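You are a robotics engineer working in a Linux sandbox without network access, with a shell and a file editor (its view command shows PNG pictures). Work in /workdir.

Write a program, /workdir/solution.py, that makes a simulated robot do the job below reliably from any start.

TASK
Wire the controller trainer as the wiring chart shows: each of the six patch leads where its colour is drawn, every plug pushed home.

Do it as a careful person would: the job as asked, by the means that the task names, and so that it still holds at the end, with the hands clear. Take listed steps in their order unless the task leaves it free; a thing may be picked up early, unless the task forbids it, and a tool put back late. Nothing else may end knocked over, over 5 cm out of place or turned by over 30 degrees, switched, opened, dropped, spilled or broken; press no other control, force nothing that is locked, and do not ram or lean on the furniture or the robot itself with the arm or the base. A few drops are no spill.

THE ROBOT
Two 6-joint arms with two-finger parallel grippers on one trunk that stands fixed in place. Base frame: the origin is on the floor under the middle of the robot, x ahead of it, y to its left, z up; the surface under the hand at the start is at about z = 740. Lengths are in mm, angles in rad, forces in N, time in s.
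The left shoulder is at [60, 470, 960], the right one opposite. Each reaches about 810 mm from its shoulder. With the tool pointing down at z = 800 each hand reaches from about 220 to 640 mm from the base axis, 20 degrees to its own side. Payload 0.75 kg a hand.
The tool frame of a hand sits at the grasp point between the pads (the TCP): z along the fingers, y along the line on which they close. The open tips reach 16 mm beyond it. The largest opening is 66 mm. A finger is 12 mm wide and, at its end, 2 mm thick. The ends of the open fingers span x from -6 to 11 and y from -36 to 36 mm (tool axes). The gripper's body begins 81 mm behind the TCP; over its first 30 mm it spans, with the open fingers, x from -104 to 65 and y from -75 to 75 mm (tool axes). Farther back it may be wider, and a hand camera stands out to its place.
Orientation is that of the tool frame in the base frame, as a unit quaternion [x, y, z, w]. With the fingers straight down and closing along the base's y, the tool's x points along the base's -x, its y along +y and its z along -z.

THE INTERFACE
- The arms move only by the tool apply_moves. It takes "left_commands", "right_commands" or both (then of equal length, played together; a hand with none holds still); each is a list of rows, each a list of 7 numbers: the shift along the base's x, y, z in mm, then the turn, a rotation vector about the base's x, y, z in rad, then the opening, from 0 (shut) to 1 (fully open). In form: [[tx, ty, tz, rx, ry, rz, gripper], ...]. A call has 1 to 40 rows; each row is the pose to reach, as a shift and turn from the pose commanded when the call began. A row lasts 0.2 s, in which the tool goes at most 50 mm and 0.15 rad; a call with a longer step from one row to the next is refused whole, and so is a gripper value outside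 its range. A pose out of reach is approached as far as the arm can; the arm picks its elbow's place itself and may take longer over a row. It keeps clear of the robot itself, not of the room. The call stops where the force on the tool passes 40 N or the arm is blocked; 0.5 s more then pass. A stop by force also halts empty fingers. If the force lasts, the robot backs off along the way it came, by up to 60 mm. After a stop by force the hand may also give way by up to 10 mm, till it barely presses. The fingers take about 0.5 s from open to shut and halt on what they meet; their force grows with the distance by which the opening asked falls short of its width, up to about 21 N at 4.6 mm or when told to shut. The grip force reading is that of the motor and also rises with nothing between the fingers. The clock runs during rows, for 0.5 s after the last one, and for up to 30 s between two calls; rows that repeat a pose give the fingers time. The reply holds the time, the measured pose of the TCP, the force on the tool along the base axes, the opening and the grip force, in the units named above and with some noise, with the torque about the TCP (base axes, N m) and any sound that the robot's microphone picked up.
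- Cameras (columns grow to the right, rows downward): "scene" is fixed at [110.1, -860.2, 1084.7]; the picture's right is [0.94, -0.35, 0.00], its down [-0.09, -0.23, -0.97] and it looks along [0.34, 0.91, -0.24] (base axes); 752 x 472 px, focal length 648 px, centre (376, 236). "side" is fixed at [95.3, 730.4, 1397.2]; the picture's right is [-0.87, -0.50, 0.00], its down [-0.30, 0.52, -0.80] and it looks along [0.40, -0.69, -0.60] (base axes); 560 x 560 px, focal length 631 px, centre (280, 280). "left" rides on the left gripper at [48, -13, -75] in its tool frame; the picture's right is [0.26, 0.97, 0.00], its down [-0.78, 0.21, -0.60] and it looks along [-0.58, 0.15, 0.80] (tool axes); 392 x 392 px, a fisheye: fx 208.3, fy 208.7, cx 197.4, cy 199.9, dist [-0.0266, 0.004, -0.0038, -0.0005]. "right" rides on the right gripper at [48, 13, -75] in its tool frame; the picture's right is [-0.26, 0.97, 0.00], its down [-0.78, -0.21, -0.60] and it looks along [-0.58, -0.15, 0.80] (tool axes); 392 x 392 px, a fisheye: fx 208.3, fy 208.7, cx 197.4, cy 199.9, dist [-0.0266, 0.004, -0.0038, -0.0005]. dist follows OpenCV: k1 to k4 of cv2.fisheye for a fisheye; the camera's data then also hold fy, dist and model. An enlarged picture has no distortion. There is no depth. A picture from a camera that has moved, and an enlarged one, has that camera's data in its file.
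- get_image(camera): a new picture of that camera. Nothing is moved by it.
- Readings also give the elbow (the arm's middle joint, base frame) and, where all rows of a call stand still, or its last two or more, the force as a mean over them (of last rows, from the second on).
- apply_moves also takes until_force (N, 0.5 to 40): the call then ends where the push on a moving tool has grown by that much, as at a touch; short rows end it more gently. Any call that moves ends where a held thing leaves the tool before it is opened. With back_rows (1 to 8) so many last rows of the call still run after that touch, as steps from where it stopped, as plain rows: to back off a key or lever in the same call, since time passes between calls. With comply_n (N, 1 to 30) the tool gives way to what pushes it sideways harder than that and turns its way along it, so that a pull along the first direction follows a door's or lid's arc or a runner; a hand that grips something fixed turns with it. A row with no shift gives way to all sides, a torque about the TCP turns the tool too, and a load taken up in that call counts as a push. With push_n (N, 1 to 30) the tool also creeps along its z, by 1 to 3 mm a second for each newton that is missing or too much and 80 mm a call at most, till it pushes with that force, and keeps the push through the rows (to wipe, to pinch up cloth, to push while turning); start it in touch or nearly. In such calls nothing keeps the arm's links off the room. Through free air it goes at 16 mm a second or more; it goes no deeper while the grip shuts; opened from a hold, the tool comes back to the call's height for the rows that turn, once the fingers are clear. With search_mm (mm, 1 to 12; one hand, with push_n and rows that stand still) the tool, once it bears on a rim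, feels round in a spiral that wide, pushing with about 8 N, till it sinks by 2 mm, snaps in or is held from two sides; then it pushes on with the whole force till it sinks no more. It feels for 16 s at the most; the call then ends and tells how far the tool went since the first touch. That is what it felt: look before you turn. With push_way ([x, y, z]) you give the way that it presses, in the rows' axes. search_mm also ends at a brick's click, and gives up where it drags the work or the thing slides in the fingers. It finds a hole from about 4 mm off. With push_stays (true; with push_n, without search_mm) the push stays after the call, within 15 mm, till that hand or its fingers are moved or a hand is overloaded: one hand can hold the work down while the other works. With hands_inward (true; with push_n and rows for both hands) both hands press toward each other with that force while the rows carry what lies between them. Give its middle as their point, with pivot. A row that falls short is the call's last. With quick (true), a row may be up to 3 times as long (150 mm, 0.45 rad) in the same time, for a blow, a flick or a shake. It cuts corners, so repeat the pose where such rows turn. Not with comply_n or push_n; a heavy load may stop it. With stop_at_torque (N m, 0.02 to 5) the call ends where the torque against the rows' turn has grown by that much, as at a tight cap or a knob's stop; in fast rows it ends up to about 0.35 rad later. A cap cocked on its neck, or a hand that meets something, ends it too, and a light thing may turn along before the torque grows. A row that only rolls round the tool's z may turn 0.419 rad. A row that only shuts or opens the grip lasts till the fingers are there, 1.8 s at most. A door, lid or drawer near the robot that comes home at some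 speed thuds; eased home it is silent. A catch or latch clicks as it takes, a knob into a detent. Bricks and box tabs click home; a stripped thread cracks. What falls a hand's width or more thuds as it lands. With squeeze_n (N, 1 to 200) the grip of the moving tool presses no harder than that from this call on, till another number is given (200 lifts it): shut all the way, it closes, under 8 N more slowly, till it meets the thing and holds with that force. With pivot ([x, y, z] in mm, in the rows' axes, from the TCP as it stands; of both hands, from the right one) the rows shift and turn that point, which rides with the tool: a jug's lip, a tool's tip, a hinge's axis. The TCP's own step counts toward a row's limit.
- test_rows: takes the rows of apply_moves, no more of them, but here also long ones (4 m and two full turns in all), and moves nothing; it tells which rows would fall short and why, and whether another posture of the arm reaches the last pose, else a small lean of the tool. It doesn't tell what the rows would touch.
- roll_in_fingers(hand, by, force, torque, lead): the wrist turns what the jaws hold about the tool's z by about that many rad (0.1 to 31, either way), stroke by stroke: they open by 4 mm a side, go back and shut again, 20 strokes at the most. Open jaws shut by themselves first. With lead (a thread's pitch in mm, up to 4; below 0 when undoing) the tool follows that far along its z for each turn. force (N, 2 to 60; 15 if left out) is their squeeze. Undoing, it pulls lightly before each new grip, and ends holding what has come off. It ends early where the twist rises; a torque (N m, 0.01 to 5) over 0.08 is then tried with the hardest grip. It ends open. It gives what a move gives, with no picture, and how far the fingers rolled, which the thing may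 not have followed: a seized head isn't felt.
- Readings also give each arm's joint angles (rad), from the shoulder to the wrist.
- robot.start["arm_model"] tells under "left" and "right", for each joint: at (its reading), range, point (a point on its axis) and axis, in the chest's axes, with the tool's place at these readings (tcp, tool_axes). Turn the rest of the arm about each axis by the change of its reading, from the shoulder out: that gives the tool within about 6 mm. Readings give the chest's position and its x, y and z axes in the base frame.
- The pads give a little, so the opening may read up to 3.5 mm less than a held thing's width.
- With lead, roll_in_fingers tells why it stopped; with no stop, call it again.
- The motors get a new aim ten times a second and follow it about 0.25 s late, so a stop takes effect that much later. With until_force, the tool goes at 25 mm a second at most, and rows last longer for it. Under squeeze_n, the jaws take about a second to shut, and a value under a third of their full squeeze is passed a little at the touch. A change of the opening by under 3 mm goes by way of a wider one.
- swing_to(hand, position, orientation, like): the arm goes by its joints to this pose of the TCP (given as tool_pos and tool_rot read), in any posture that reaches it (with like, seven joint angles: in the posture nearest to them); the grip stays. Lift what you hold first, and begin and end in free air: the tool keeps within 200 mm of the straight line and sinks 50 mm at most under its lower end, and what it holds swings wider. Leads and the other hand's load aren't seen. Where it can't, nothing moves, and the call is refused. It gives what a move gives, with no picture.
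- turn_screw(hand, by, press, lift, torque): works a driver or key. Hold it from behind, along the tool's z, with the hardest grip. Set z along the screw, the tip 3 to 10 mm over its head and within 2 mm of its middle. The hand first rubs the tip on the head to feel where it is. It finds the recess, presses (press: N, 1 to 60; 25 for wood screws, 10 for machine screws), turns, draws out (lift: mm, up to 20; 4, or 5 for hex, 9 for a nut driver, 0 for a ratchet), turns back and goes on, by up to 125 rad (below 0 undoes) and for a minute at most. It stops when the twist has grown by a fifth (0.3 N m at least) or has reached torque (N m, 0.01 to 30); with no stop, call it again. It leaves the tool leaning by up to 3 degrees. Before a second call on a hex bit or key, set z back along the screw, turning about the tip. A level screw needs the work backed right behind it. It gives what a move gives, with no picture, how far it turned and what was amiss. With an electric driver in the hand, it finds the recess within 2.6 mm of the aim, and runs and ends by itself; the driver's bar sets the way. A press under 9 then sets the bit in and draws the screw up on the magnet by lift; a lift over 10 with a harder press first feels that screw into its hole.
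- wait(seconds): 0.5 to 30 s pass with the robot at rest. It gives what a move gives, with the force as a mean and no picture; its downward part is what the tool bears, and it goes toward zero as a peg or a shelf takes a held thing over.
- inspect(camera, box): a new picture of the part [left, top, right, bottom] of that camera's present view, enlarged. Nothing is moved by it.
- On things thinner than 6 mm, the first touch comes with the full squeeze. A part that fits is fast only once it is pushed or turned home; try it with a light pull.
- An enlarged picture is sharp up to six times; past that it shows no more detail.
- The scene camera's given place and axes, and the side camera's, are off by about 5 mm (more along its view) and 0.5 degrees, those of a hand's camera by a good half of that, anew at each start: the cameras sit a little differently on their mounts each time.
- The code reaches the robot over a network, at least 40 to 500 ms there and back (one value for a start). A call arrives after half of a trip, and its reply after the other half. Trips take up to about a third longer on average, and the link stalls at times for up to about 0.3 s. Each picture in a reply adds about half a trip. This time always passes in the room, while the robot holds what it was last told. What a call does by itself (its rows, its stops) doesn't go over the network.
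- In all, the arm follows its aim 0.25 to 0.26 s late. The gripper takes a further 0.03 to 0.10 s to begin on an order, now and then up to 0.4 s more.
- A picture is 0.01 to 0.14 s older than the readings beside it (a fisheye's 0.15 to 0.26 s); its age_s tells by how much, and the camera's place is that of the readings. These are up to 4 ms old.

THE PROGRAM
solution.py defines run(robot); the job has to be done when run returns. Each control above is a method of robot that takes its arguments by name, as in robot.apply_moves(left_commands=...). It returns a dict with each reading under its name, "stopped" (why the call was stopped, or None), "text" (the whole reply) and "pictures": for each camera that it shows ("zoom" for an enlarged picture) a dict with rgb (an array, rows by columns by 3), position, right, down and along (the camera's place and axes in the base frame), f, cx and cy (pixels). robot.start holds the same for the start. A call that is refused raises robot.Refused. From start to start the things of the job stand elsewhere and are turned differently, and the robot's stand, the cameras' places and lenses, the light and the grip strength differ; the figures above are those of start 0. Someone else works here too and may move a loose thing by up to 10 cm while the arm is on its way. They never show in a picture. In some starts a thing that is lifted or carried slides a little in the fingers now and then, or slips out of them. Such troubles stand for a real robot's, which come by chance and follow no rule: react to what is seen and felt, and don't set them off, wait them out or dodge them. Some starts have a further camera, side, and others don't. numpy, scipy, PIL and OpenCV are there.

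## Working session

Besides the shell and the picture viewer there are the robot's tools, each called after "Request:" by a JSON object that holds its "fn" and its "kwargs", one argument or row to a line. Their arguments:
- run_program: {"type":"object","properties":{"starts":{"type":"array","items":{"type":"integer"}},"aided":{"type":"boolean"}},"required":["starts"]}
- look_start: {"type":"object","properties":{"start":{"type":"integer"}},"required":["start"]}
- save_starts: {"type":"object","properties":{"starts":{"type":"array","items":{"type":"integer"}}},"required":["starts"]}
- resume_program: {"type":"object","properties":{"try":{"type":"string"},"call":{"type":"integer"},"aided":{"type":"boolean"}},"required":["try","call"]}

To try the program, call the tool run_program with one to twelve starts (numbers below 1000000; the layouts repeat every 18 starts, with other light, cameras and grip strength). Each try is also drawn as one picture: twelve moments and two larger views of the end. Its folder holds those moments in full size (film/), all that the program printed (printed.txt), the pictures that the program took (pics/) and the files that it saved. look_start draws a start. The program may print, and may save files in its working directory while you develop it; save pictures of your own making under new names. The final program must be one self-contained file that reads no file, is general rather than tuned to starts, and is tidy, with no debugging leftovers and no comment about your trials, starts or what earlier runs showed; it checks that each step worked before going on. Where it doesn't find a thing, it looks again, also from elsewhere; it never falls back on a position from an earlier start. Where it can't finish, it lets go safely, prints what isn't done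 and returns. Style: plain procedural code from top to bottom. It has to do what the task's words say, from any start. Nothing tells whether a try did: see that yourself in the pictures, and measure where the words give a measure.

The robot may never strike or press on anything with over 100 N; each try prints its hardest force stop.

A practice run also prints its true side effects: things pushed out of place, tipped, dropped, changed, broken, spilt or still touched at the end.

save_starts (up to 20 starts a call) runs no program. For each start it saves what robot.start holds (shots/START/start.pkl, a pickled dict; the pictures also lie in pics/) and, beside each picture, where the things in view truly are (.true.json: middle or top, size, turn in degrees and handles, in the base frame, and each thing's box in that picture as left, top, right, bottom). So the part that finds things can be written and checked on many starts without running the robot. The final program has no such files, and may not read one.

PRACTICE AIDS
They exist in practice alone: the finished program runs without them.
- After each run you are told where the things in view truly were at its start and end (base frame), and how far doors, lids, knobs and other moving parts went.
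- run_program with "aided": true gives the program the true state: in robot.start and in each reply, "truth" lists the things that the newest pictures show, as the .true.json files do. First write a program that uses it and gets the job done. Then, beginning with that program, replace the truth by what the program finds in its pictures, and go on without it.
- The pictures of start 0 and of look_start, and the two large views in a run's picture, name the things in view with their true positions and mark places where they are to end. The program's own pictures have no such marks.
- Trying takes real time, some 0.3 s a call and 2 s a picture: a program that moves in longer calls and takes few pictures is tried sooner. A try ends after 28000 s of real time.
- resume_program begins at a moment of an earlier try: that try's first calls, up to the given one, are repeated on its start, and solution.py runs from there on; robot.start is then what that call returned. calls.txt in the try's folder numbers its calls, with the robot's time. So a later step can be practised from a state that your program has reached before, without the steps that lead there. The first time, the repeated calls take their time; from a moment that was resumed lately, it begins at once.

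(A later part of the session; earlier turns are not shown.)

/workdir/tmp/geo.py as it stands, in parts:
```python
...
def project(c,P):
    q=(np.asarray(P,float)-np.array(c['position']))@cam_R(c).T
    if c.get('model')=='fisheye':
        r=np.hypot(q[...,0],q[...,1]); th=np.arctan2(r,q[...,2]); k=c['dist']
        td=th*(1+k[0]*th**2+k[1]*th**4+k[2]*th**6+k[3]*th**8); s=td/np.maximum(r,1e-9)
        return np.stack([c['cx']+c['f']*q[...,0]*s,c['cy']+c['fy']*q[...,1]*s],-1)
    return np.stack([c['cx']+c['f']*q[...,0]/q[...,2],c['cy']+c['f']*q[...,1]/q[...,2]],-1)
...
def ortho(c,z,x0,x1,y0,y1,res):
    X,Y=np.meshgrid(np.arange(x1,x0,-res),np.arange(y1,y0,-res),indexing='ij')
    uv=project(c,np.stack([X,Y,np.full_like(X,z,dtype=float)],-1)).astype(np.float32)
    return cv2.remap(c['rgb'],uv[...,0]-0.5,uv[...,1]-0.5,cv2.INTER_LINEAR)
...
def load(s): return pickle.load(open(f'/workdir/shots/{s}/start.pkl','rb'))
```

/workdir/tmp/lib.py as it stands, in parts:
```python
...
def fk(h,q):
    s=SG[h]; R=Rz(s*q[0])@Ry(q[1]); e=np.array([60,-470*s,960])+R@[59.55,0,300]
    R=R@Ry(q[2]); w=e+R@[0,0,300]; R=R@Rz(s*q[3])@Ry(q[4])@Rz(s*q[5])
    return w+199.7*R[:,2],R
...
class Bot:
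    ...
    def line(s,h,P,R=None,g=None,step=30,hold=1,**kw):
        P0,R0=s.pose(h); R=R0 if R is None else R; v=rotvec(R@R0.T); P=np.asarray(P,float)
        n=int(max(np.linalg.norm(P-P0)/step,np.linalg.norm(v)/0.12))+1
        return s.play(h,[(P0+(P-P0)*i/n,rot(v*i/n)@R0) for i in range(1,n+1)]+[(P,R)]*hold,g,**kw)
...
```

```bash
cd /workdir; cat tmp/fitp.py; cat tmp/fitplug.py; cat tmp/sheet.py; cat solution.py; ls runs/009_start14/pics
```

```text
from geo import *
from scipy.spatial.transform import Rotation as Rot
from scipy.optimize import least_squares
from scipy import ndimage as ni
SOCK=np.array([[r*46,(2.5-k)*42,0] for r in (1,-1) for k in range(6)],float)
def rot(v): return Rot.from_rotvec(v).as_matrix()
def sample(im,uv): return ni.map_coordinates(im,[uv[...,1]-.5,uv[...,0]-.5],order=1,cval=np.nan)
def ring_edges(c,P,R,reach,rad=9):
    g=np.log(cv2.GaussianBlur(c['rgb'].astype(np.float32).mean(-1),(0,0),0.8)+5)
    a=np.arange(32)*np.pi/16; d=np.c_[np.cos(a),np.sin(a),0*a]
    L=(SOCK[:,None]+rad*d).reshape(-1,3); D=np.tile(d,(12,1))
    t=np.linspace(-reach,reach,41)
    W=P+(L[:,None]+t[None,:,None]*D[:,None])@R.T
    front=((W[:,20]-c['position'])@np.array(c['along']))>10
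    uv=project(c,W); v=sample(g,uv); dv=np.nan_to_num(v[:,2:]-v[:,:-2]); 
    k=np.clip(dv.argmax(1),1,37); i=np.arange(len(k)); y0,y1,y2=dv[i,k-1],dv[i,k],dv[i,k+1]
    off=np.clip(0.5*(y0-y2)/np.minimum(y0-2*y1+y2,-1e-9),-1,1)
    e=uv[i,k+1]+off[:,None]*(uv[i,k+2]-uv[i,k])/2
    ok=front&np.isfinite(v).all(1)&(v[:,-1]-v.min(1)>0.5)
    return np.repeat(SOCK,32,0)[ok],e[ok]
def fit(cs,P,R,reaches=(6,4,2,1.5),fitrad=False):
    rad=9
    for reach in reaches:
        obs=[(c,)+ring_edges(c,P,R,reach,rad) for c in cs]
        def res(x):
            Rn=rot(x[3:6]/100)@R; Pn=P+x[:3]; out=[]
            for c,S,e in obs:
                o=(np.array(c['position'])-Pn)@Rn; d=rays(c,e)@Rn
                hit=o+d*(-o[2]/d[:,2])[:,None]; out.append(np.linalg.norm(hit-S,axis=1)-rad-(x[6] if fitrad else 0))
            return np.concatenate(out+[x*0.01])
        s=least_squares(res,np.zeros(7),loss='cauchy',f_scale=reach/8); P=P+s.x[:3]; R=rot(s.x[3:6]/100)@R
        if fitrad: rad+=s.x[6]
    r=s.fun[:-7]; return P,R,(np.abs(r)<0.3).sum(),np.median(np.abs(r)),rad
def draw(c,P,R,k=2):
    im=cv2.resize(c['rgb'][...,::-1].copy(),None,fx=k,fy=k); a=np.arange(32)*np.pi/16; d=np.c_[np.cos(a),np.sin(a),0*a]
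    for uv in project(c,P+(SOCK[:,None]+9*d).reshape(-1,3)@R.T):
        if abs(uv).max()<5000: cv2.circle(im,(int(uv[0]*k),int(uv[1]*k)),1,(0,0,255),-1)
    return im
if __name__=='__main__':
    np.set_printoptions(precision=2,suppress=True)
    c=loadpic('/workdir/runs/003_start14/pics/001_zoom')
    P,R,n,m,rad=fit([c],np.array([431,-90,785.]),np.eye(3),fitrad=True); print(P,np.degrees(Rot.from_matrix(R).as_rotvec()),n,m,rad)
    ims=[]
    from t2 import find
    for f in ('023_left','028_left','029_zoom','030_zoom','031_zoom'):
        c=loadpic('/workdir/runs/005_start2/pics/'+f)
        best=None
        for dx in (-12,-6,0,6,12):
          for dy in (-12,-6,0,6,12):
            try: r=fit([c],np.array([478+dx,-50+dy,785.]),rot([0,0,0.02]),fitrad=False)
            except Exception: continue
            if best is None or r[2]>best[2]: best=r
        P,R,n,m,rad=best; print(f,P,np.degrees(Rot.from_matrix(R).as_rotvec()),n,m,rad,'A',P+R@SOCK[2]); ims.append(cv2.resize(draw(c,P,R),(500,500)))
    cv2.imwrite('a.png',np.hstack(ims[:3]))
from geo import *
from fitp import sample, rot
from scipy.spatial.transform import Rotation as Rot
from scipy.optimize import least_squares
PROF=np.array([(0,.8),(2,1.9),(13.99,1.9),(14,5.2),(15,6.1),(44,6.1),(47,3.8),(57,2.6)])
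def outline(T,u,C,smax=57,dr=0):
    """points on the outline and outward directions; u points from tip to cable"""
    v=C-(T+20*u); a=v@u; v=v-a*u; v/=np.linalg.norm(v); w=np.cross(u,v)
    s=np.r_[np.arange(3,12,1.),np.arange(16,44,1.),44.8,45.5,46.2,np.arange(49,56.5,1.)]; s=s[s<smax]
    r=np.interp(s,*PROF.T); r=r+dr*(r>6); slope=np.interp(s+.1,*PROF.T)-np.interp(s-.1,*PROF.T)
    P=[T+s[:,None]*u+k*r[:,None]*w for k in (1,-1)]; N=[k*w-5*slope[:,None]*u for k in (1,-1)]
    f=np.radians(np.r_[-60:61:8.]); P.append(T+14*u+5.2*(np.sin(f)[:,None]*w+np.cos(f)[:,None]*v)); N.append(np.tile(-u,(len(f),1)))
    P.append(T+np.array([-.4,0,.4])[:,None]*w); N.append(np.tile(-u,(3,1)))
    return np.vstack(P),np.vstack(N)
def fitplug(c,T,u,reaches=(4,2,1,0.7),smax=57,wp=0.01,wa=0.01,freer=False):
    g=np.log(cv2.GaussianBlur(c['rgb'].astype(np.float32),(0,0),0.8)+10); C=np.array(c['position']); dr=0
    for reach in reaches:
        P,N=outline(T,u,C,smax,dr); t=np.linspace(-reach,reach,int(reach*12)+3)
        uv=project(c,P[:,None]+t[None,:,None]*N[:,None]/np.linalg.norm(N,axis=1)[:,None,None])
        v=np.stack([sample(g[...,k],uv) for k in range(3)],-1)
        dv=np.nan_to_num(np.linalg.norm(v[:,2:]-v[:,:-2],axis=-1)); 
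        k=np.clip((dv*np.exp(-.5*(t[1:-1]/reach)**2)).argmax(1),1,dv.shape[1]-2); i=np.arange(len(k)); y0,y1,y2=dv[i,k-1],dv[i,k],dv[i,k+1]
        off=np.clip(0.5*(y0-y2)/np.minimum(y0-2*y1+y2,-1e-9),-1,1)
        e=uv[i,k+1]+off[:,None]*(uv[i,k+2]-uv[i,k])/2
        n=(uv[:,-1]-uv[:,0])/(2*reach); n/=(n**2).sum(1)[:,None]; wt=np.clip(y1/0.1,0,1)
        e1=np.cross(u,C-T); e1/=np.linalg.norm(e1); e2=np.cross(u,e1)
        def pose(x): un=u+(x[3]*e1+x[4]*e2)/30; un/=np.linalg.norm(un); return T+20*u+x[:3]-20*un,un
        def res(x):
            Tn,un=pose(x); return np.r_[wt*((project(c,outline(Tn,un,C,smax,dr+x[5]*freer)[0])-e)*n).sum(1),x[:3]*wp,x[3:]*wa]
        s=least_squares(res,np.zeros(6),loss='cauchy',f_scale=reach/6); T,u=pose(s.x); dr+=s.x[5]*freer
    r=s.fun[:-6]; return T,u,((np.abs(r)<0.2)&(wt>.5)).mean(),np.median(np.abs(r)),dr
def drawplug(c,T,u,k=2):
    im=cv2.resize(c['rgb'][...,::-1].copy(),None,fx=k,fy=k)
    for uv in project(c,outline(T,u,np.array(c['position']))[0]): cv2.circle(im,(int(uv[0]*k),int(uv[1]*k)),1,(0,0,255),-1)
    return im
if __name__=='__main__':
    import pickle
    np.set_printoptions(precision=2,suppress=True); ims=[]
    for run,idxs in (('004_start2',None),('005_start2',None)):
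        log=pickle.load(open(f'/workdir/runs/{run}/log.pkl','rb')); last=None
        for name,kw,r in log:
            if 'left_tool_pos' in r: last=r
            if name=='inspect' and kw['camera']=='left' and kw['box'][0]==130:
                c=r['pictures']['zoom']; P=np.array(last['left_tool_pos']); R=Rot.from_quat(last['left_tool_rot']).as_matrix()
                if run[:3]=='004': u=-np.array([np.cos(.157),np.sin(.157),0]); T=np.array([423,165,746.])-28.5*u
                else: u=-R@[np.sin(.873),0,np.cos(.873)]; T=P+R@[-2,0,12]-28.5*u
                best=max((fitplug(c,T+[dx,dy,0],u,freer=run[:3]=='004') for dx in (-4,0,4) for dy in (-4,0,4)),key=lambda b:b[2])
                T,u=best[:2]; print(run,T,u,best[2:],'tool',R.T@(T-P),R.T@u,np.degrees(np.arctan2(-(R.T@u)[0],-(R.T@u)[2])), 'cam',R.T@(c['position']-P)); ims.append(cv2.resize(drawplug(c,T,u),(500,500)))
    while len(ims)%3: ims.append(ims[0]*0)
    cv2.imwrite('a.png',np.vstack([np.hstack(ims[i:i+3]) for i in range(0,len(ims),3)]))
import sys,glob,cv2,numpy as np,os
# usage: sheet.py run [first last] [height] [cols]
run=sorted(glob.glob(f'/workdir/runs/{int(sys.argv[1]):03d}_*'))[0]
a,b=(int(sys.argv[2]),int(sys.argv[3])) if len(sys.argv)>3 else (1,99999)
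H=int(sys.argv[4]) if len(sys.argv)>4 else 392
fs=[f for f in sorted(glob.glob(run+'/pics/*.png'),key=lambda f:int(os.path.basename(f).split('_')[0])) if a<=int(os.path.basename(f).split('_')[0])<=b]
rows=[[]];W=1570
for f in fs:
    im=cv2.imread(f); im=cv2.resize(im,(im.shape[1]*H//im.shape[0],H),interpolation=cv2.INTER_AREA)
    cv2.putText(im,os.path.basename(f)[:-4],(3,14),0,0.5,(0,255,255),1)
    if sum(i.shape[1] for i in rows[-1])+im.shape[1]>W: rows.append([])
    rows[-1].append(im)
rows=[np.hstack(r) for r in rows]; w=max(r.shape[1] for r in rows)
cv2.imwrite('/workdir/tmp/a.png',np.vstack([np.pad(r,((0,0),(0,w-r.shape[1]),(0,0))) for r in rows])); print(len(fs))
import sys; sys.path.insert(0,'/workdir/tmp')
from lib import *
def run(robot):
    b=Bot(robot); C=robot.start['pictures']; h='left'
    b.goto('right',[330,-380,1000],toolR(0,0))
    b.line(h,[400,100,930],toolR(0,0),g=0.4)
    for R in (toolR(0,np.pi/2)@Rz(np.pi/2),toolR(0,np.pi/2)):
        for k in (0,1):
            b.goto(h,[540,60,1000],Rz(-0.6)@R); b.grip(h,0.4)
        P,R=b.pose(h); b.watch(C['scene'],'scene',P-110*R[:,2],130)
    for g in (0,0.18,0.4,1):
        b.grip(h,g); b.show(h); b.img(h); b.zoom(h,[110,110,290,290])
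    b.save()
000_left.json
000_left.png
000_right.json
000_right.png
000_scene.json
000_scene.png
000_side.json
000_side.png
008_zoom.json
008_zoom.png
014_zoom.json
014_zoom.png
016_left.json
016_left.png
018_zoom.json
018_zoom.png
020_left.json
020_left.png
021_zoom.json
021_zoom.png
023_left.json
023_left.png
024_zoom.json
024_zoom.png
026_left.json
026_left.png
027_zoom.json
027_zoom.png
```

```bash
cd /workdir/tmp; python sheet.py 9 1 30 390; ls ../start0/pics
```

```text
10
000_left.json
000_left.png
000_right.json
000_right.png
000_scene.json
000_scene.png
000_side.json
000_side.png
```

View /workdir/tmp/a.png

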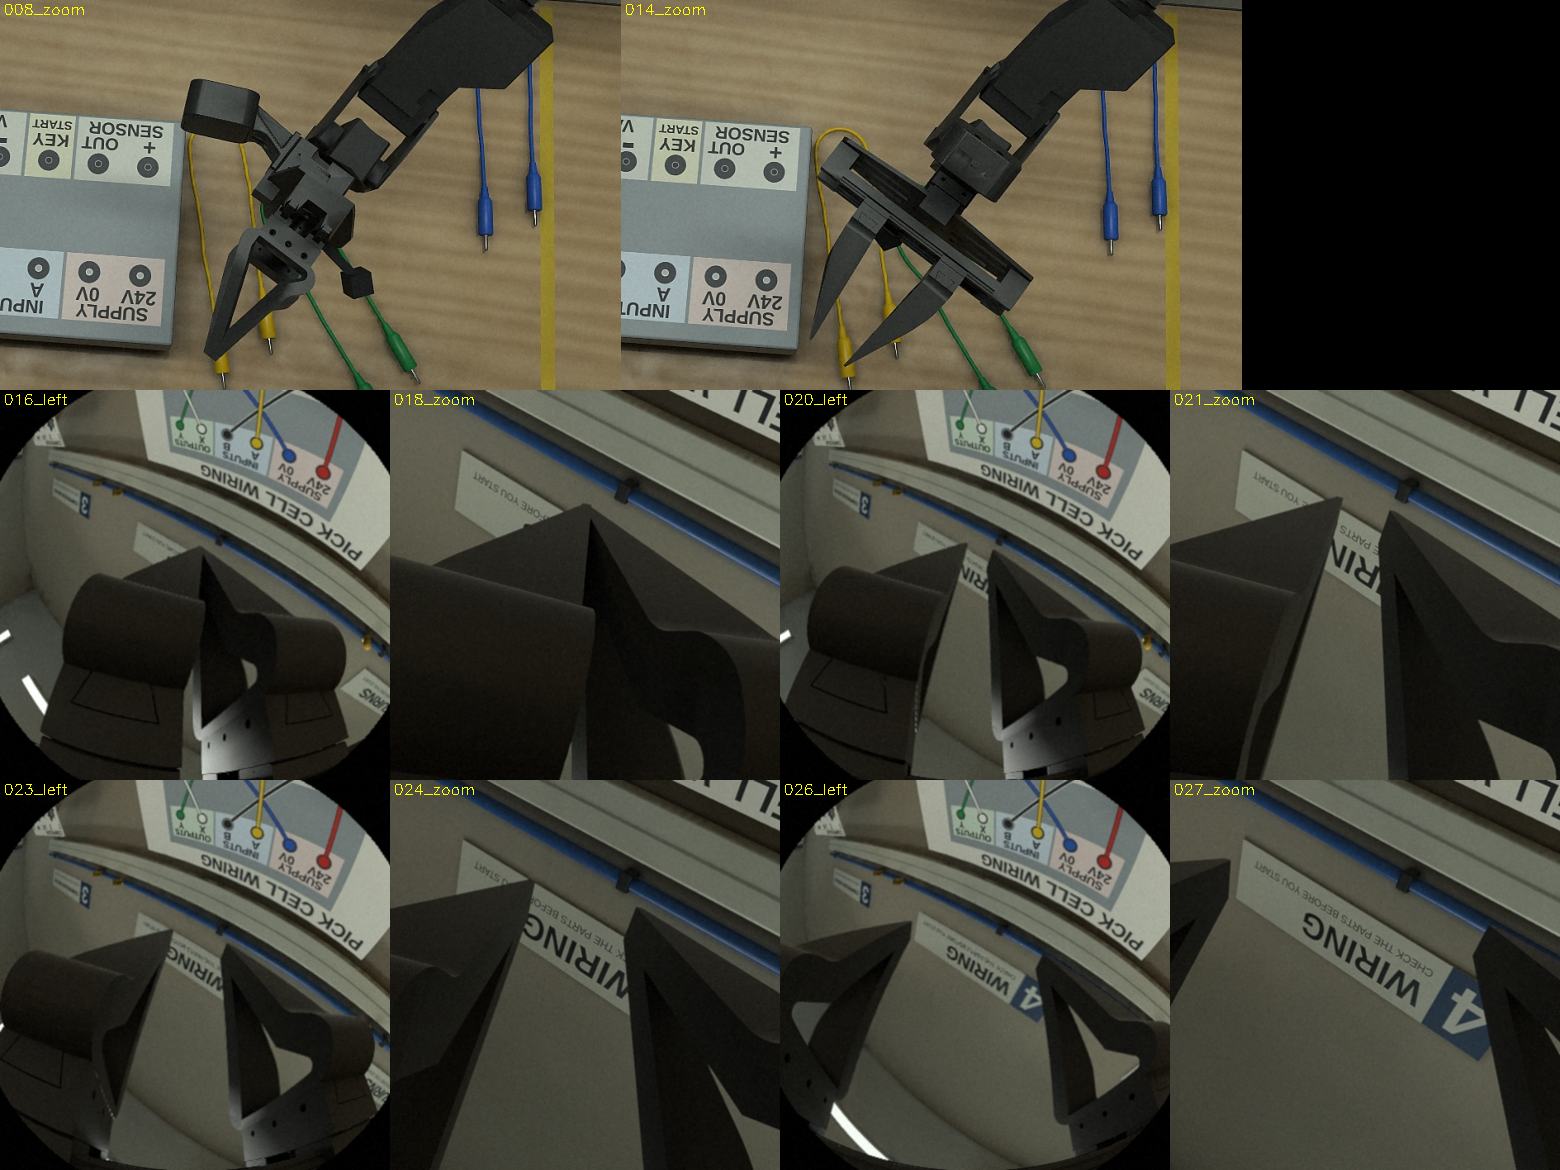

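View /workdir/start0/pics/000_side.png

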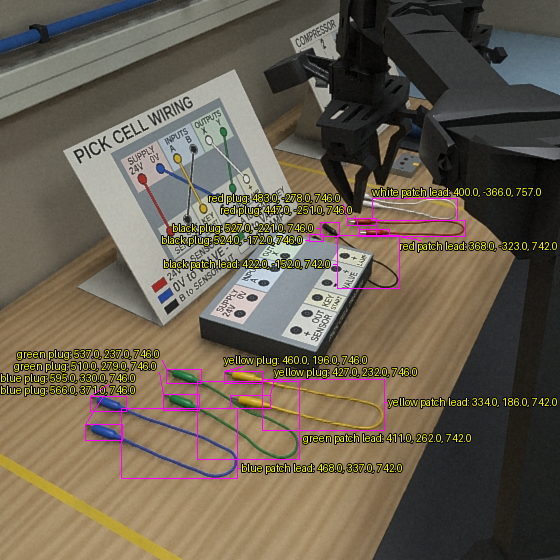

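View /workdir/start0/pics/000_scene.png

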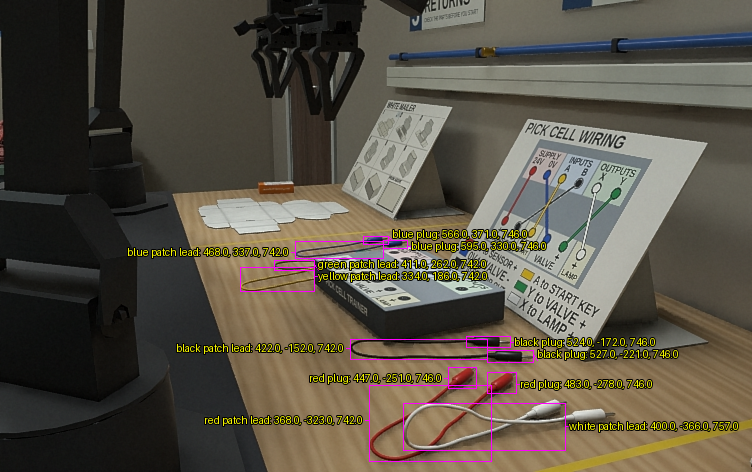

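```bash
cd /workdir/tmp; cat > t5.py <<'E'
from lib import *
log=pickle.load(open('/workdir/runs/009_start14/log.pkl','rb')); last=None; ims=[]
for name,kw,r in log:
    if 'left_tool_pos' in r: last=r
    if name=='inspect' and kw['camera']=='scene':
        c=r['pictures']['zoom']; P=np.array(last['left_tool_pos']); R=Rot.from_quat(last['left_tool_rot']).as_matrix()
        print(P,R,c['position'])
        ax=0 if abs(R[2,0])<0.5 else 1
        k=3; A,Z=np.meshgrid(np.arange(-125,125,1/k),np.arange(-260,40,1/k),indexing='ij')
        uv=project(c,P+A[...,None]*R[:,ax]+Z[...,None]*R[:,2]).astype(np.float32)
        im=cv2.remap(c['rgb'],uv[...,0]-.5,uv[...,1]-.5,cv2.INTER_LINEAR)[...,::-1].copy(); im=(255*(im/255.)**0.6).astype(np.uint8)
        for a in range(-120,125,20): cv2.line(im,(0,(a+125)*k),(900,(a+125)*k),(0,255,255),1); cv2.putText(im,str(a),(0,(a+125)*k),0,.4,(0,0,255),1)
        for z in range(-260,40,20): cv2.line(im,((z+260)*k,0),((z+260)*k,750),(0,255,255),1); cv2.putText(im,str(z),((z+260)*k,12),0,.4,(0,0,255),1)
        ims.append(im)
cv2.imwrite('a.png',np.hstack(ims))
E
python t5.py
```

```text
[ 540.9   62.2 1005.2] [[ 0.57  0.    0.83]
 [ 0.83 -0.   -0.57]
 [ 0.    1.    0.  ]] [ 642.4   18.  1803.7]
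[ 539.1   59.  1008.6] [[ 0.    0.56  0.83]
 [-0.01  0.83 -0.56]
 [-1.   -0.01  0.01]] [ 642.4   18.  1803.7]
```

View /workdir/tmp/a.png

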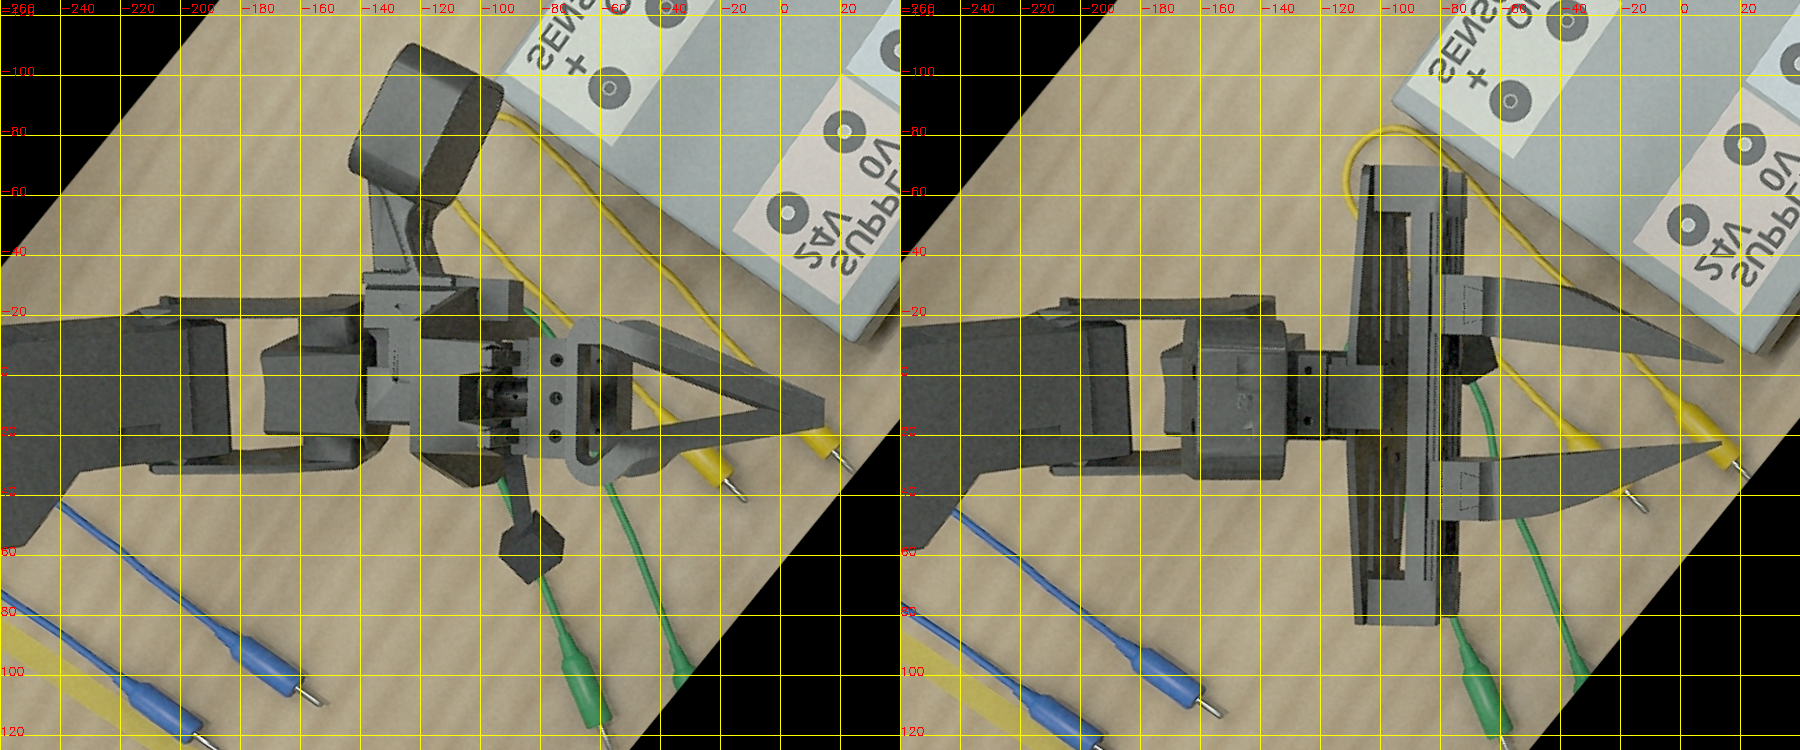

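```bash
cd /workdir/tmp; cat > t6.py <<'E'
from lib import *
for s in range(18):
    d=load(s); c=d['pictures']
    print(s,d['chest position'],np.round(c['scene']['position']),np.round(c['side']['position']), d['left_tool_pos'], np.round(fk('left',np.array(d['left_joint angles'])[[0,1,3,4,5,6]])[0]-d['left_tool_pos'],1),np.round(fk('right',np.array(d['right_joint angles'])[[0,1,3,4,5,6]])[0]-d['right_tool_pos'],1))
print(load(0).keys()); print(load(0)['arm_model']['left']); print(load(3)['text'])
ims=[cv2.resize(load(s)['pictures']['scene']['rgb'][...,::-1],(520,326)) for s in range(12)]
ims=[(255*(i/255.)**.6).astype(np.uint8) for i in ims]
cv2.imwrite('a.png',np.vstack([np.hstack(ims[i:i+3]) for i in range(0,12,3)]))
E
python t6.py
```

```text
0 [-0.1, 0.1, 960.0] [ 110. -860. 1085.] [  95.  730. 1397.] [324.3, 142.7, 1063.2] [ 0.1  0.2 -0. ] [ 0.1 -0.1  0.3]
1 [-0.1, -0.0, 960.2] [ 123. -891. 1118.] [ 622. -674. 1501.] [330.8, 125.3, 1018.9] [-0.1  0.1  0.2] [ 0.1 -0.4  0.3]
2 [-0.1, 0.0, 960.0] [ 259.  782. 1182.] [ 742. -555. 1579.] [338.5, 103.3, 1021.0] [-0.3 -0.1  0. ] [ 0.2  0.  -0.2]
3 [-0.3, 0.1, 960.1] [ 264.  885. 1288.] [ 790.  537. 1620.] [324.3, 143.1, 1000.3] [-0.4 -0.3 -0.1] [-0.1 -0.2 -0.5]
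4 [0.1, -0.0, 960.0] [ 106. -848. 1084.] [ 576. -581. 1551.] [365.6, 204.1, 1043.4] [-0.   0.   0.1] [0.3 0.  0.6]
5 [0.2, -0.1, 960.0] [ -216. -1219.  1262.] [-990.  871. 2216.] [352.8, 24.6, 969.6] [-0.2 -0.4  0.3] [-0.  -0.   0.7]
6 [-0.1, -0.1, 959.8] [  66.  905. 1178.] [ 749. -462. 1670.] [321.5, 149.1, 1052.1] [ 0.2 -0.2  0.3] [-0.  -0.3  0.1]
7 [-0.0, -0.1, 960.0] [ 125.  943. 1223.] [ 692.  615. 1648.] [359.4, 213.4, 1017.7] [0.3 0.1 0.5] [-0.4 -0.3  0. ]
8 [0.2, -0.1, 959.9] [  223. -1004.  1110.] [ 574.  710. 1430.] [343.7, 85.1, 1008.4] [ 0.4 -0.   0.4] [-0.2 -0.1  0.3]
9 [0.1, -0.1, 960.0] [ 236. -909. 1092.] [  399. -1053.  1651.] [341.0, 95.1, 995.0] [-0.2  0.1 -0.4] [-0.3  0.1  0.2]
10 [-0.1, -0.2, 959.9] [  70.  850. 1140.] [  64. -995. 1609.] [341.1, 95.9, 1002.3] [-0.4  0.   0.3] [-0.1  0.2 -0. ]
11 [0.1, 0.0, 959.9] [ -39. -818. 1259.] [ 541. -718. 1592.] [348.9, 57.5, 970.8] [-0.4 -0.3 -0.2] [-0.6  0.2 -0.4]
12 [-0.0, -0.1, 959.8] [-262.  462. 1163.] [  29. -838. 1478.] [287.5, 38.0, 1047.3] [-0.2  0.4 -0.1] [-0.3 -0.1 -0.4]
13 [-0.2, -0.2, 960.0] [  50. -820. 1211.] [ 178.  728. 1771.] [335.3, 706.0, 1002.3] [-0.1  0.1 -0.1] [ 0.1 -0.2 -0.1]
14 [0.0, -0.1, 960.0] [ 642.   18. 1804.] [ 267. -852. 1386.] [351.1, 45.1, 970.2] [ 0.3 -0.2  0.5] [-0.1  0.3  0.1]
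15 [-0.1, 0.2, 959.9] [   3.  801. 1292.] [ 151. -707. 1497.] [261.3, 126.1, 1087.8] [ 0.5  0.1 -0.6] [-0.5 -0.1 -0.3]
16 [0.1, 0.0, 960.0] [ -37.  770. 1269.] [  732. -1074.  2192.] [320.5, 151.7, 1012.9] [-0.1  0.1  0.5] [-0.1 -0.2  0.1]
17 [-0.1, -0.1, 960.1] [  84. -871. 1156.] [ 234.  624. 1599.] [276.0, 88.3, 1057.2] [-0.  -0.1 -0.1] [-0.2  0.2  0.1]
dict_keys(['stopped', 'text', 'time_s', 'left_tool_pos', 'left_tool_rot', 'left_ft_force', 'left_wrist_torque', 'left_gripper_width', 'left_finger_force', 'left_joint angles', 'left_elbow', 'right_tool_pos', 'right_tool_rot', 'right_ft_force', 'right_wrist_torque', 'right_gripper_width', 'right_finger_force', 'right_joint angles', 'right_elbow', 'chest position', 'chest axes', 'pictures', 'arm_model'])
{'at': [0.89064, 0.22201, 0.0, 1.27043, 0.00175, 1.6619, 0.88872], 'range': [[-3.05433, 3.05433], [-1.81514, 1.22173], [0.0, 0.0], [0.03491, 3.10669], [-3.05433, 3.05433], [-1.8326, 2.19911], [-3.05433, 3.05433]], 'point': [[60.0, 470.0, -48.0], [60.0, 470.0, 0.0], [60.0, 470.0, 0.0], [138.1, 373.5, 279.5], [263.5, 218.4, 295.2], [326.2, 140.9, 303.0], [325.2, 141.8, 198.3]], 'axis': [[0.0, 0.0, -1.0], [0.7775, 0.6289, 0.0], [0.0, 0.0, 0.0], [0.7775, 0.6289, 0.0], [-0.6269, 0.7751, -0.0783], [0.7776, 0.6287, -0.0018], [0.0095, -0.0088, 0.9999]], 'slides': [False, False, False, False, False, False, False], 'tcp': [324.3, 142.7, 103.3], 'tool_axes': [[-1.0, 0.0013, 0.0087], [0.0014, 1.0, 0.0088], [-0.0087, 0.0088, -0.9999]]}
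time_s: 0.0
left_tool_pos: [324.3, 143.1, 1000.3]
left_tool_rot: [0.0, 1.0, 0.004, -0.002]
left_ft_force: [-0.7, -0.6, 0.1]
left_wrist_torque: [0.02, -0.04, 0.02]
left_gripper_width: 66.1
left_finger_force: 0.1
left_joint angles: [0.892, 0.225, 0.0, 1.477, 0.0, 1.45, 0.89]
left_elbow: [139.0, 373.0, 1239.0]
right_tool_pos: [328.5, -131.6, 1029.1]
right_tool_rot: [0.0, 1.0, -0.004, -0.004]
right_ft_force: [1.2, 0.5, -0.5]
right_wrist_torque: [0.01, 0.01, 0.0]
right_gripper_width: 66.1
right_finger_force: 0.1
right_joint angles: [0.899, 0.26, 0.0, 1.332, 0.002, 1.564, 0.899]
right_elbow: [144.0, -364.8, 1235.2]
chest position: [-0.3, 0.1, 960.1]
chest axes: [[1.0, 0.0, 0.0], [0.0, 1.0, 0.0], [0.0, 0.0, 1.0]]
```

View /workdir/tmp/a.png

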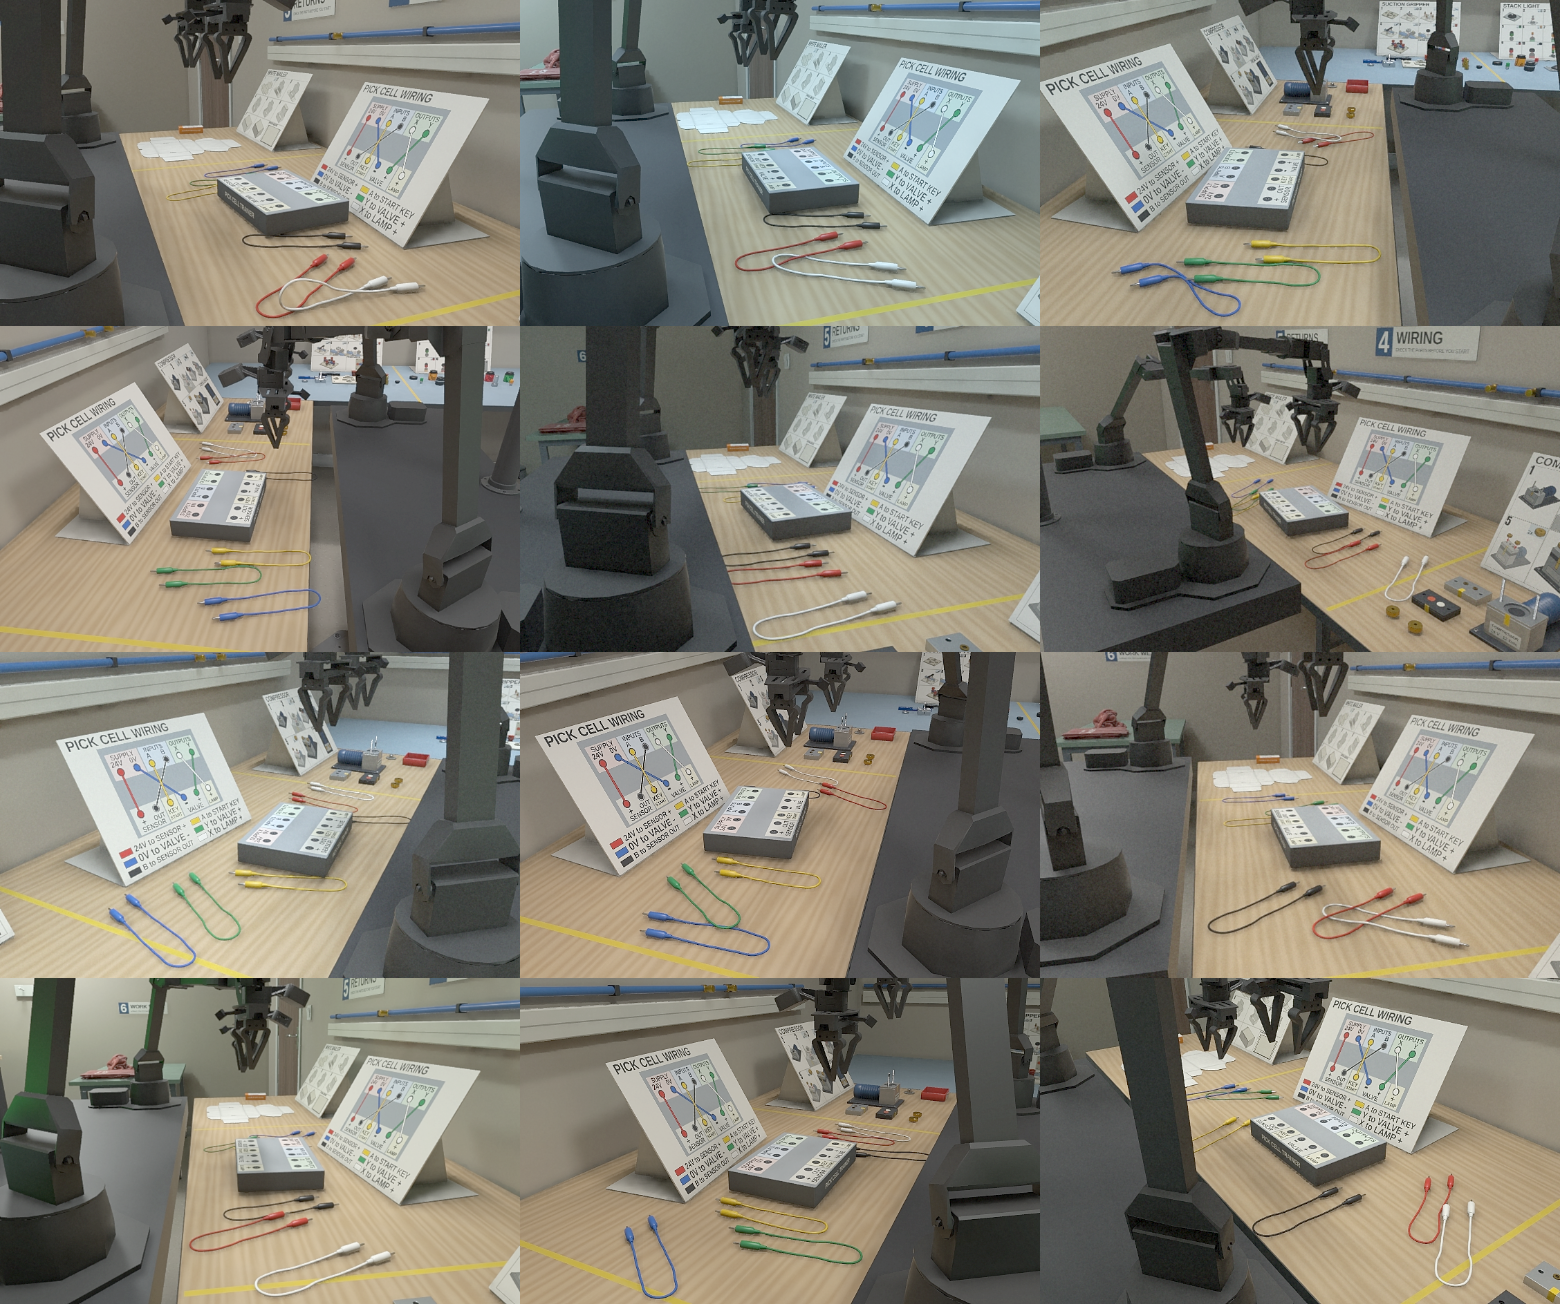

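```bash
cd /workdir/tmp; cat > t6.py <<'E'
from lib import *
ims=[]
for s,cam in ((14,'scene'),(2,'scene'),(3,'scene'),(9,'scene'),(0,'side'),(13,'side'),(5,'scene'),(8,'side')):
    c=load(s)['pictures'][cam]
    im=ortho(c,833,0,380,-760,760,2)[...,::-1].copy(); im=(255*(im/255.)**.5).astype(np.uint8)
    for x in range(100,380,50): cv2.line(im,(0,(380-x)//2),(760,(380-x)//2),(0,255,255),1); cv2.putText(im,str(x),(0,(380-x)//2),0,.4,(0,0,255),1)
    ims.append(im)
cv2.imwrite('a.png',np.vstack([np.hstack(ims[i:i+2]) for i in range(0,8,2)]))
E
python t6.py
```

```text
(no output)
```

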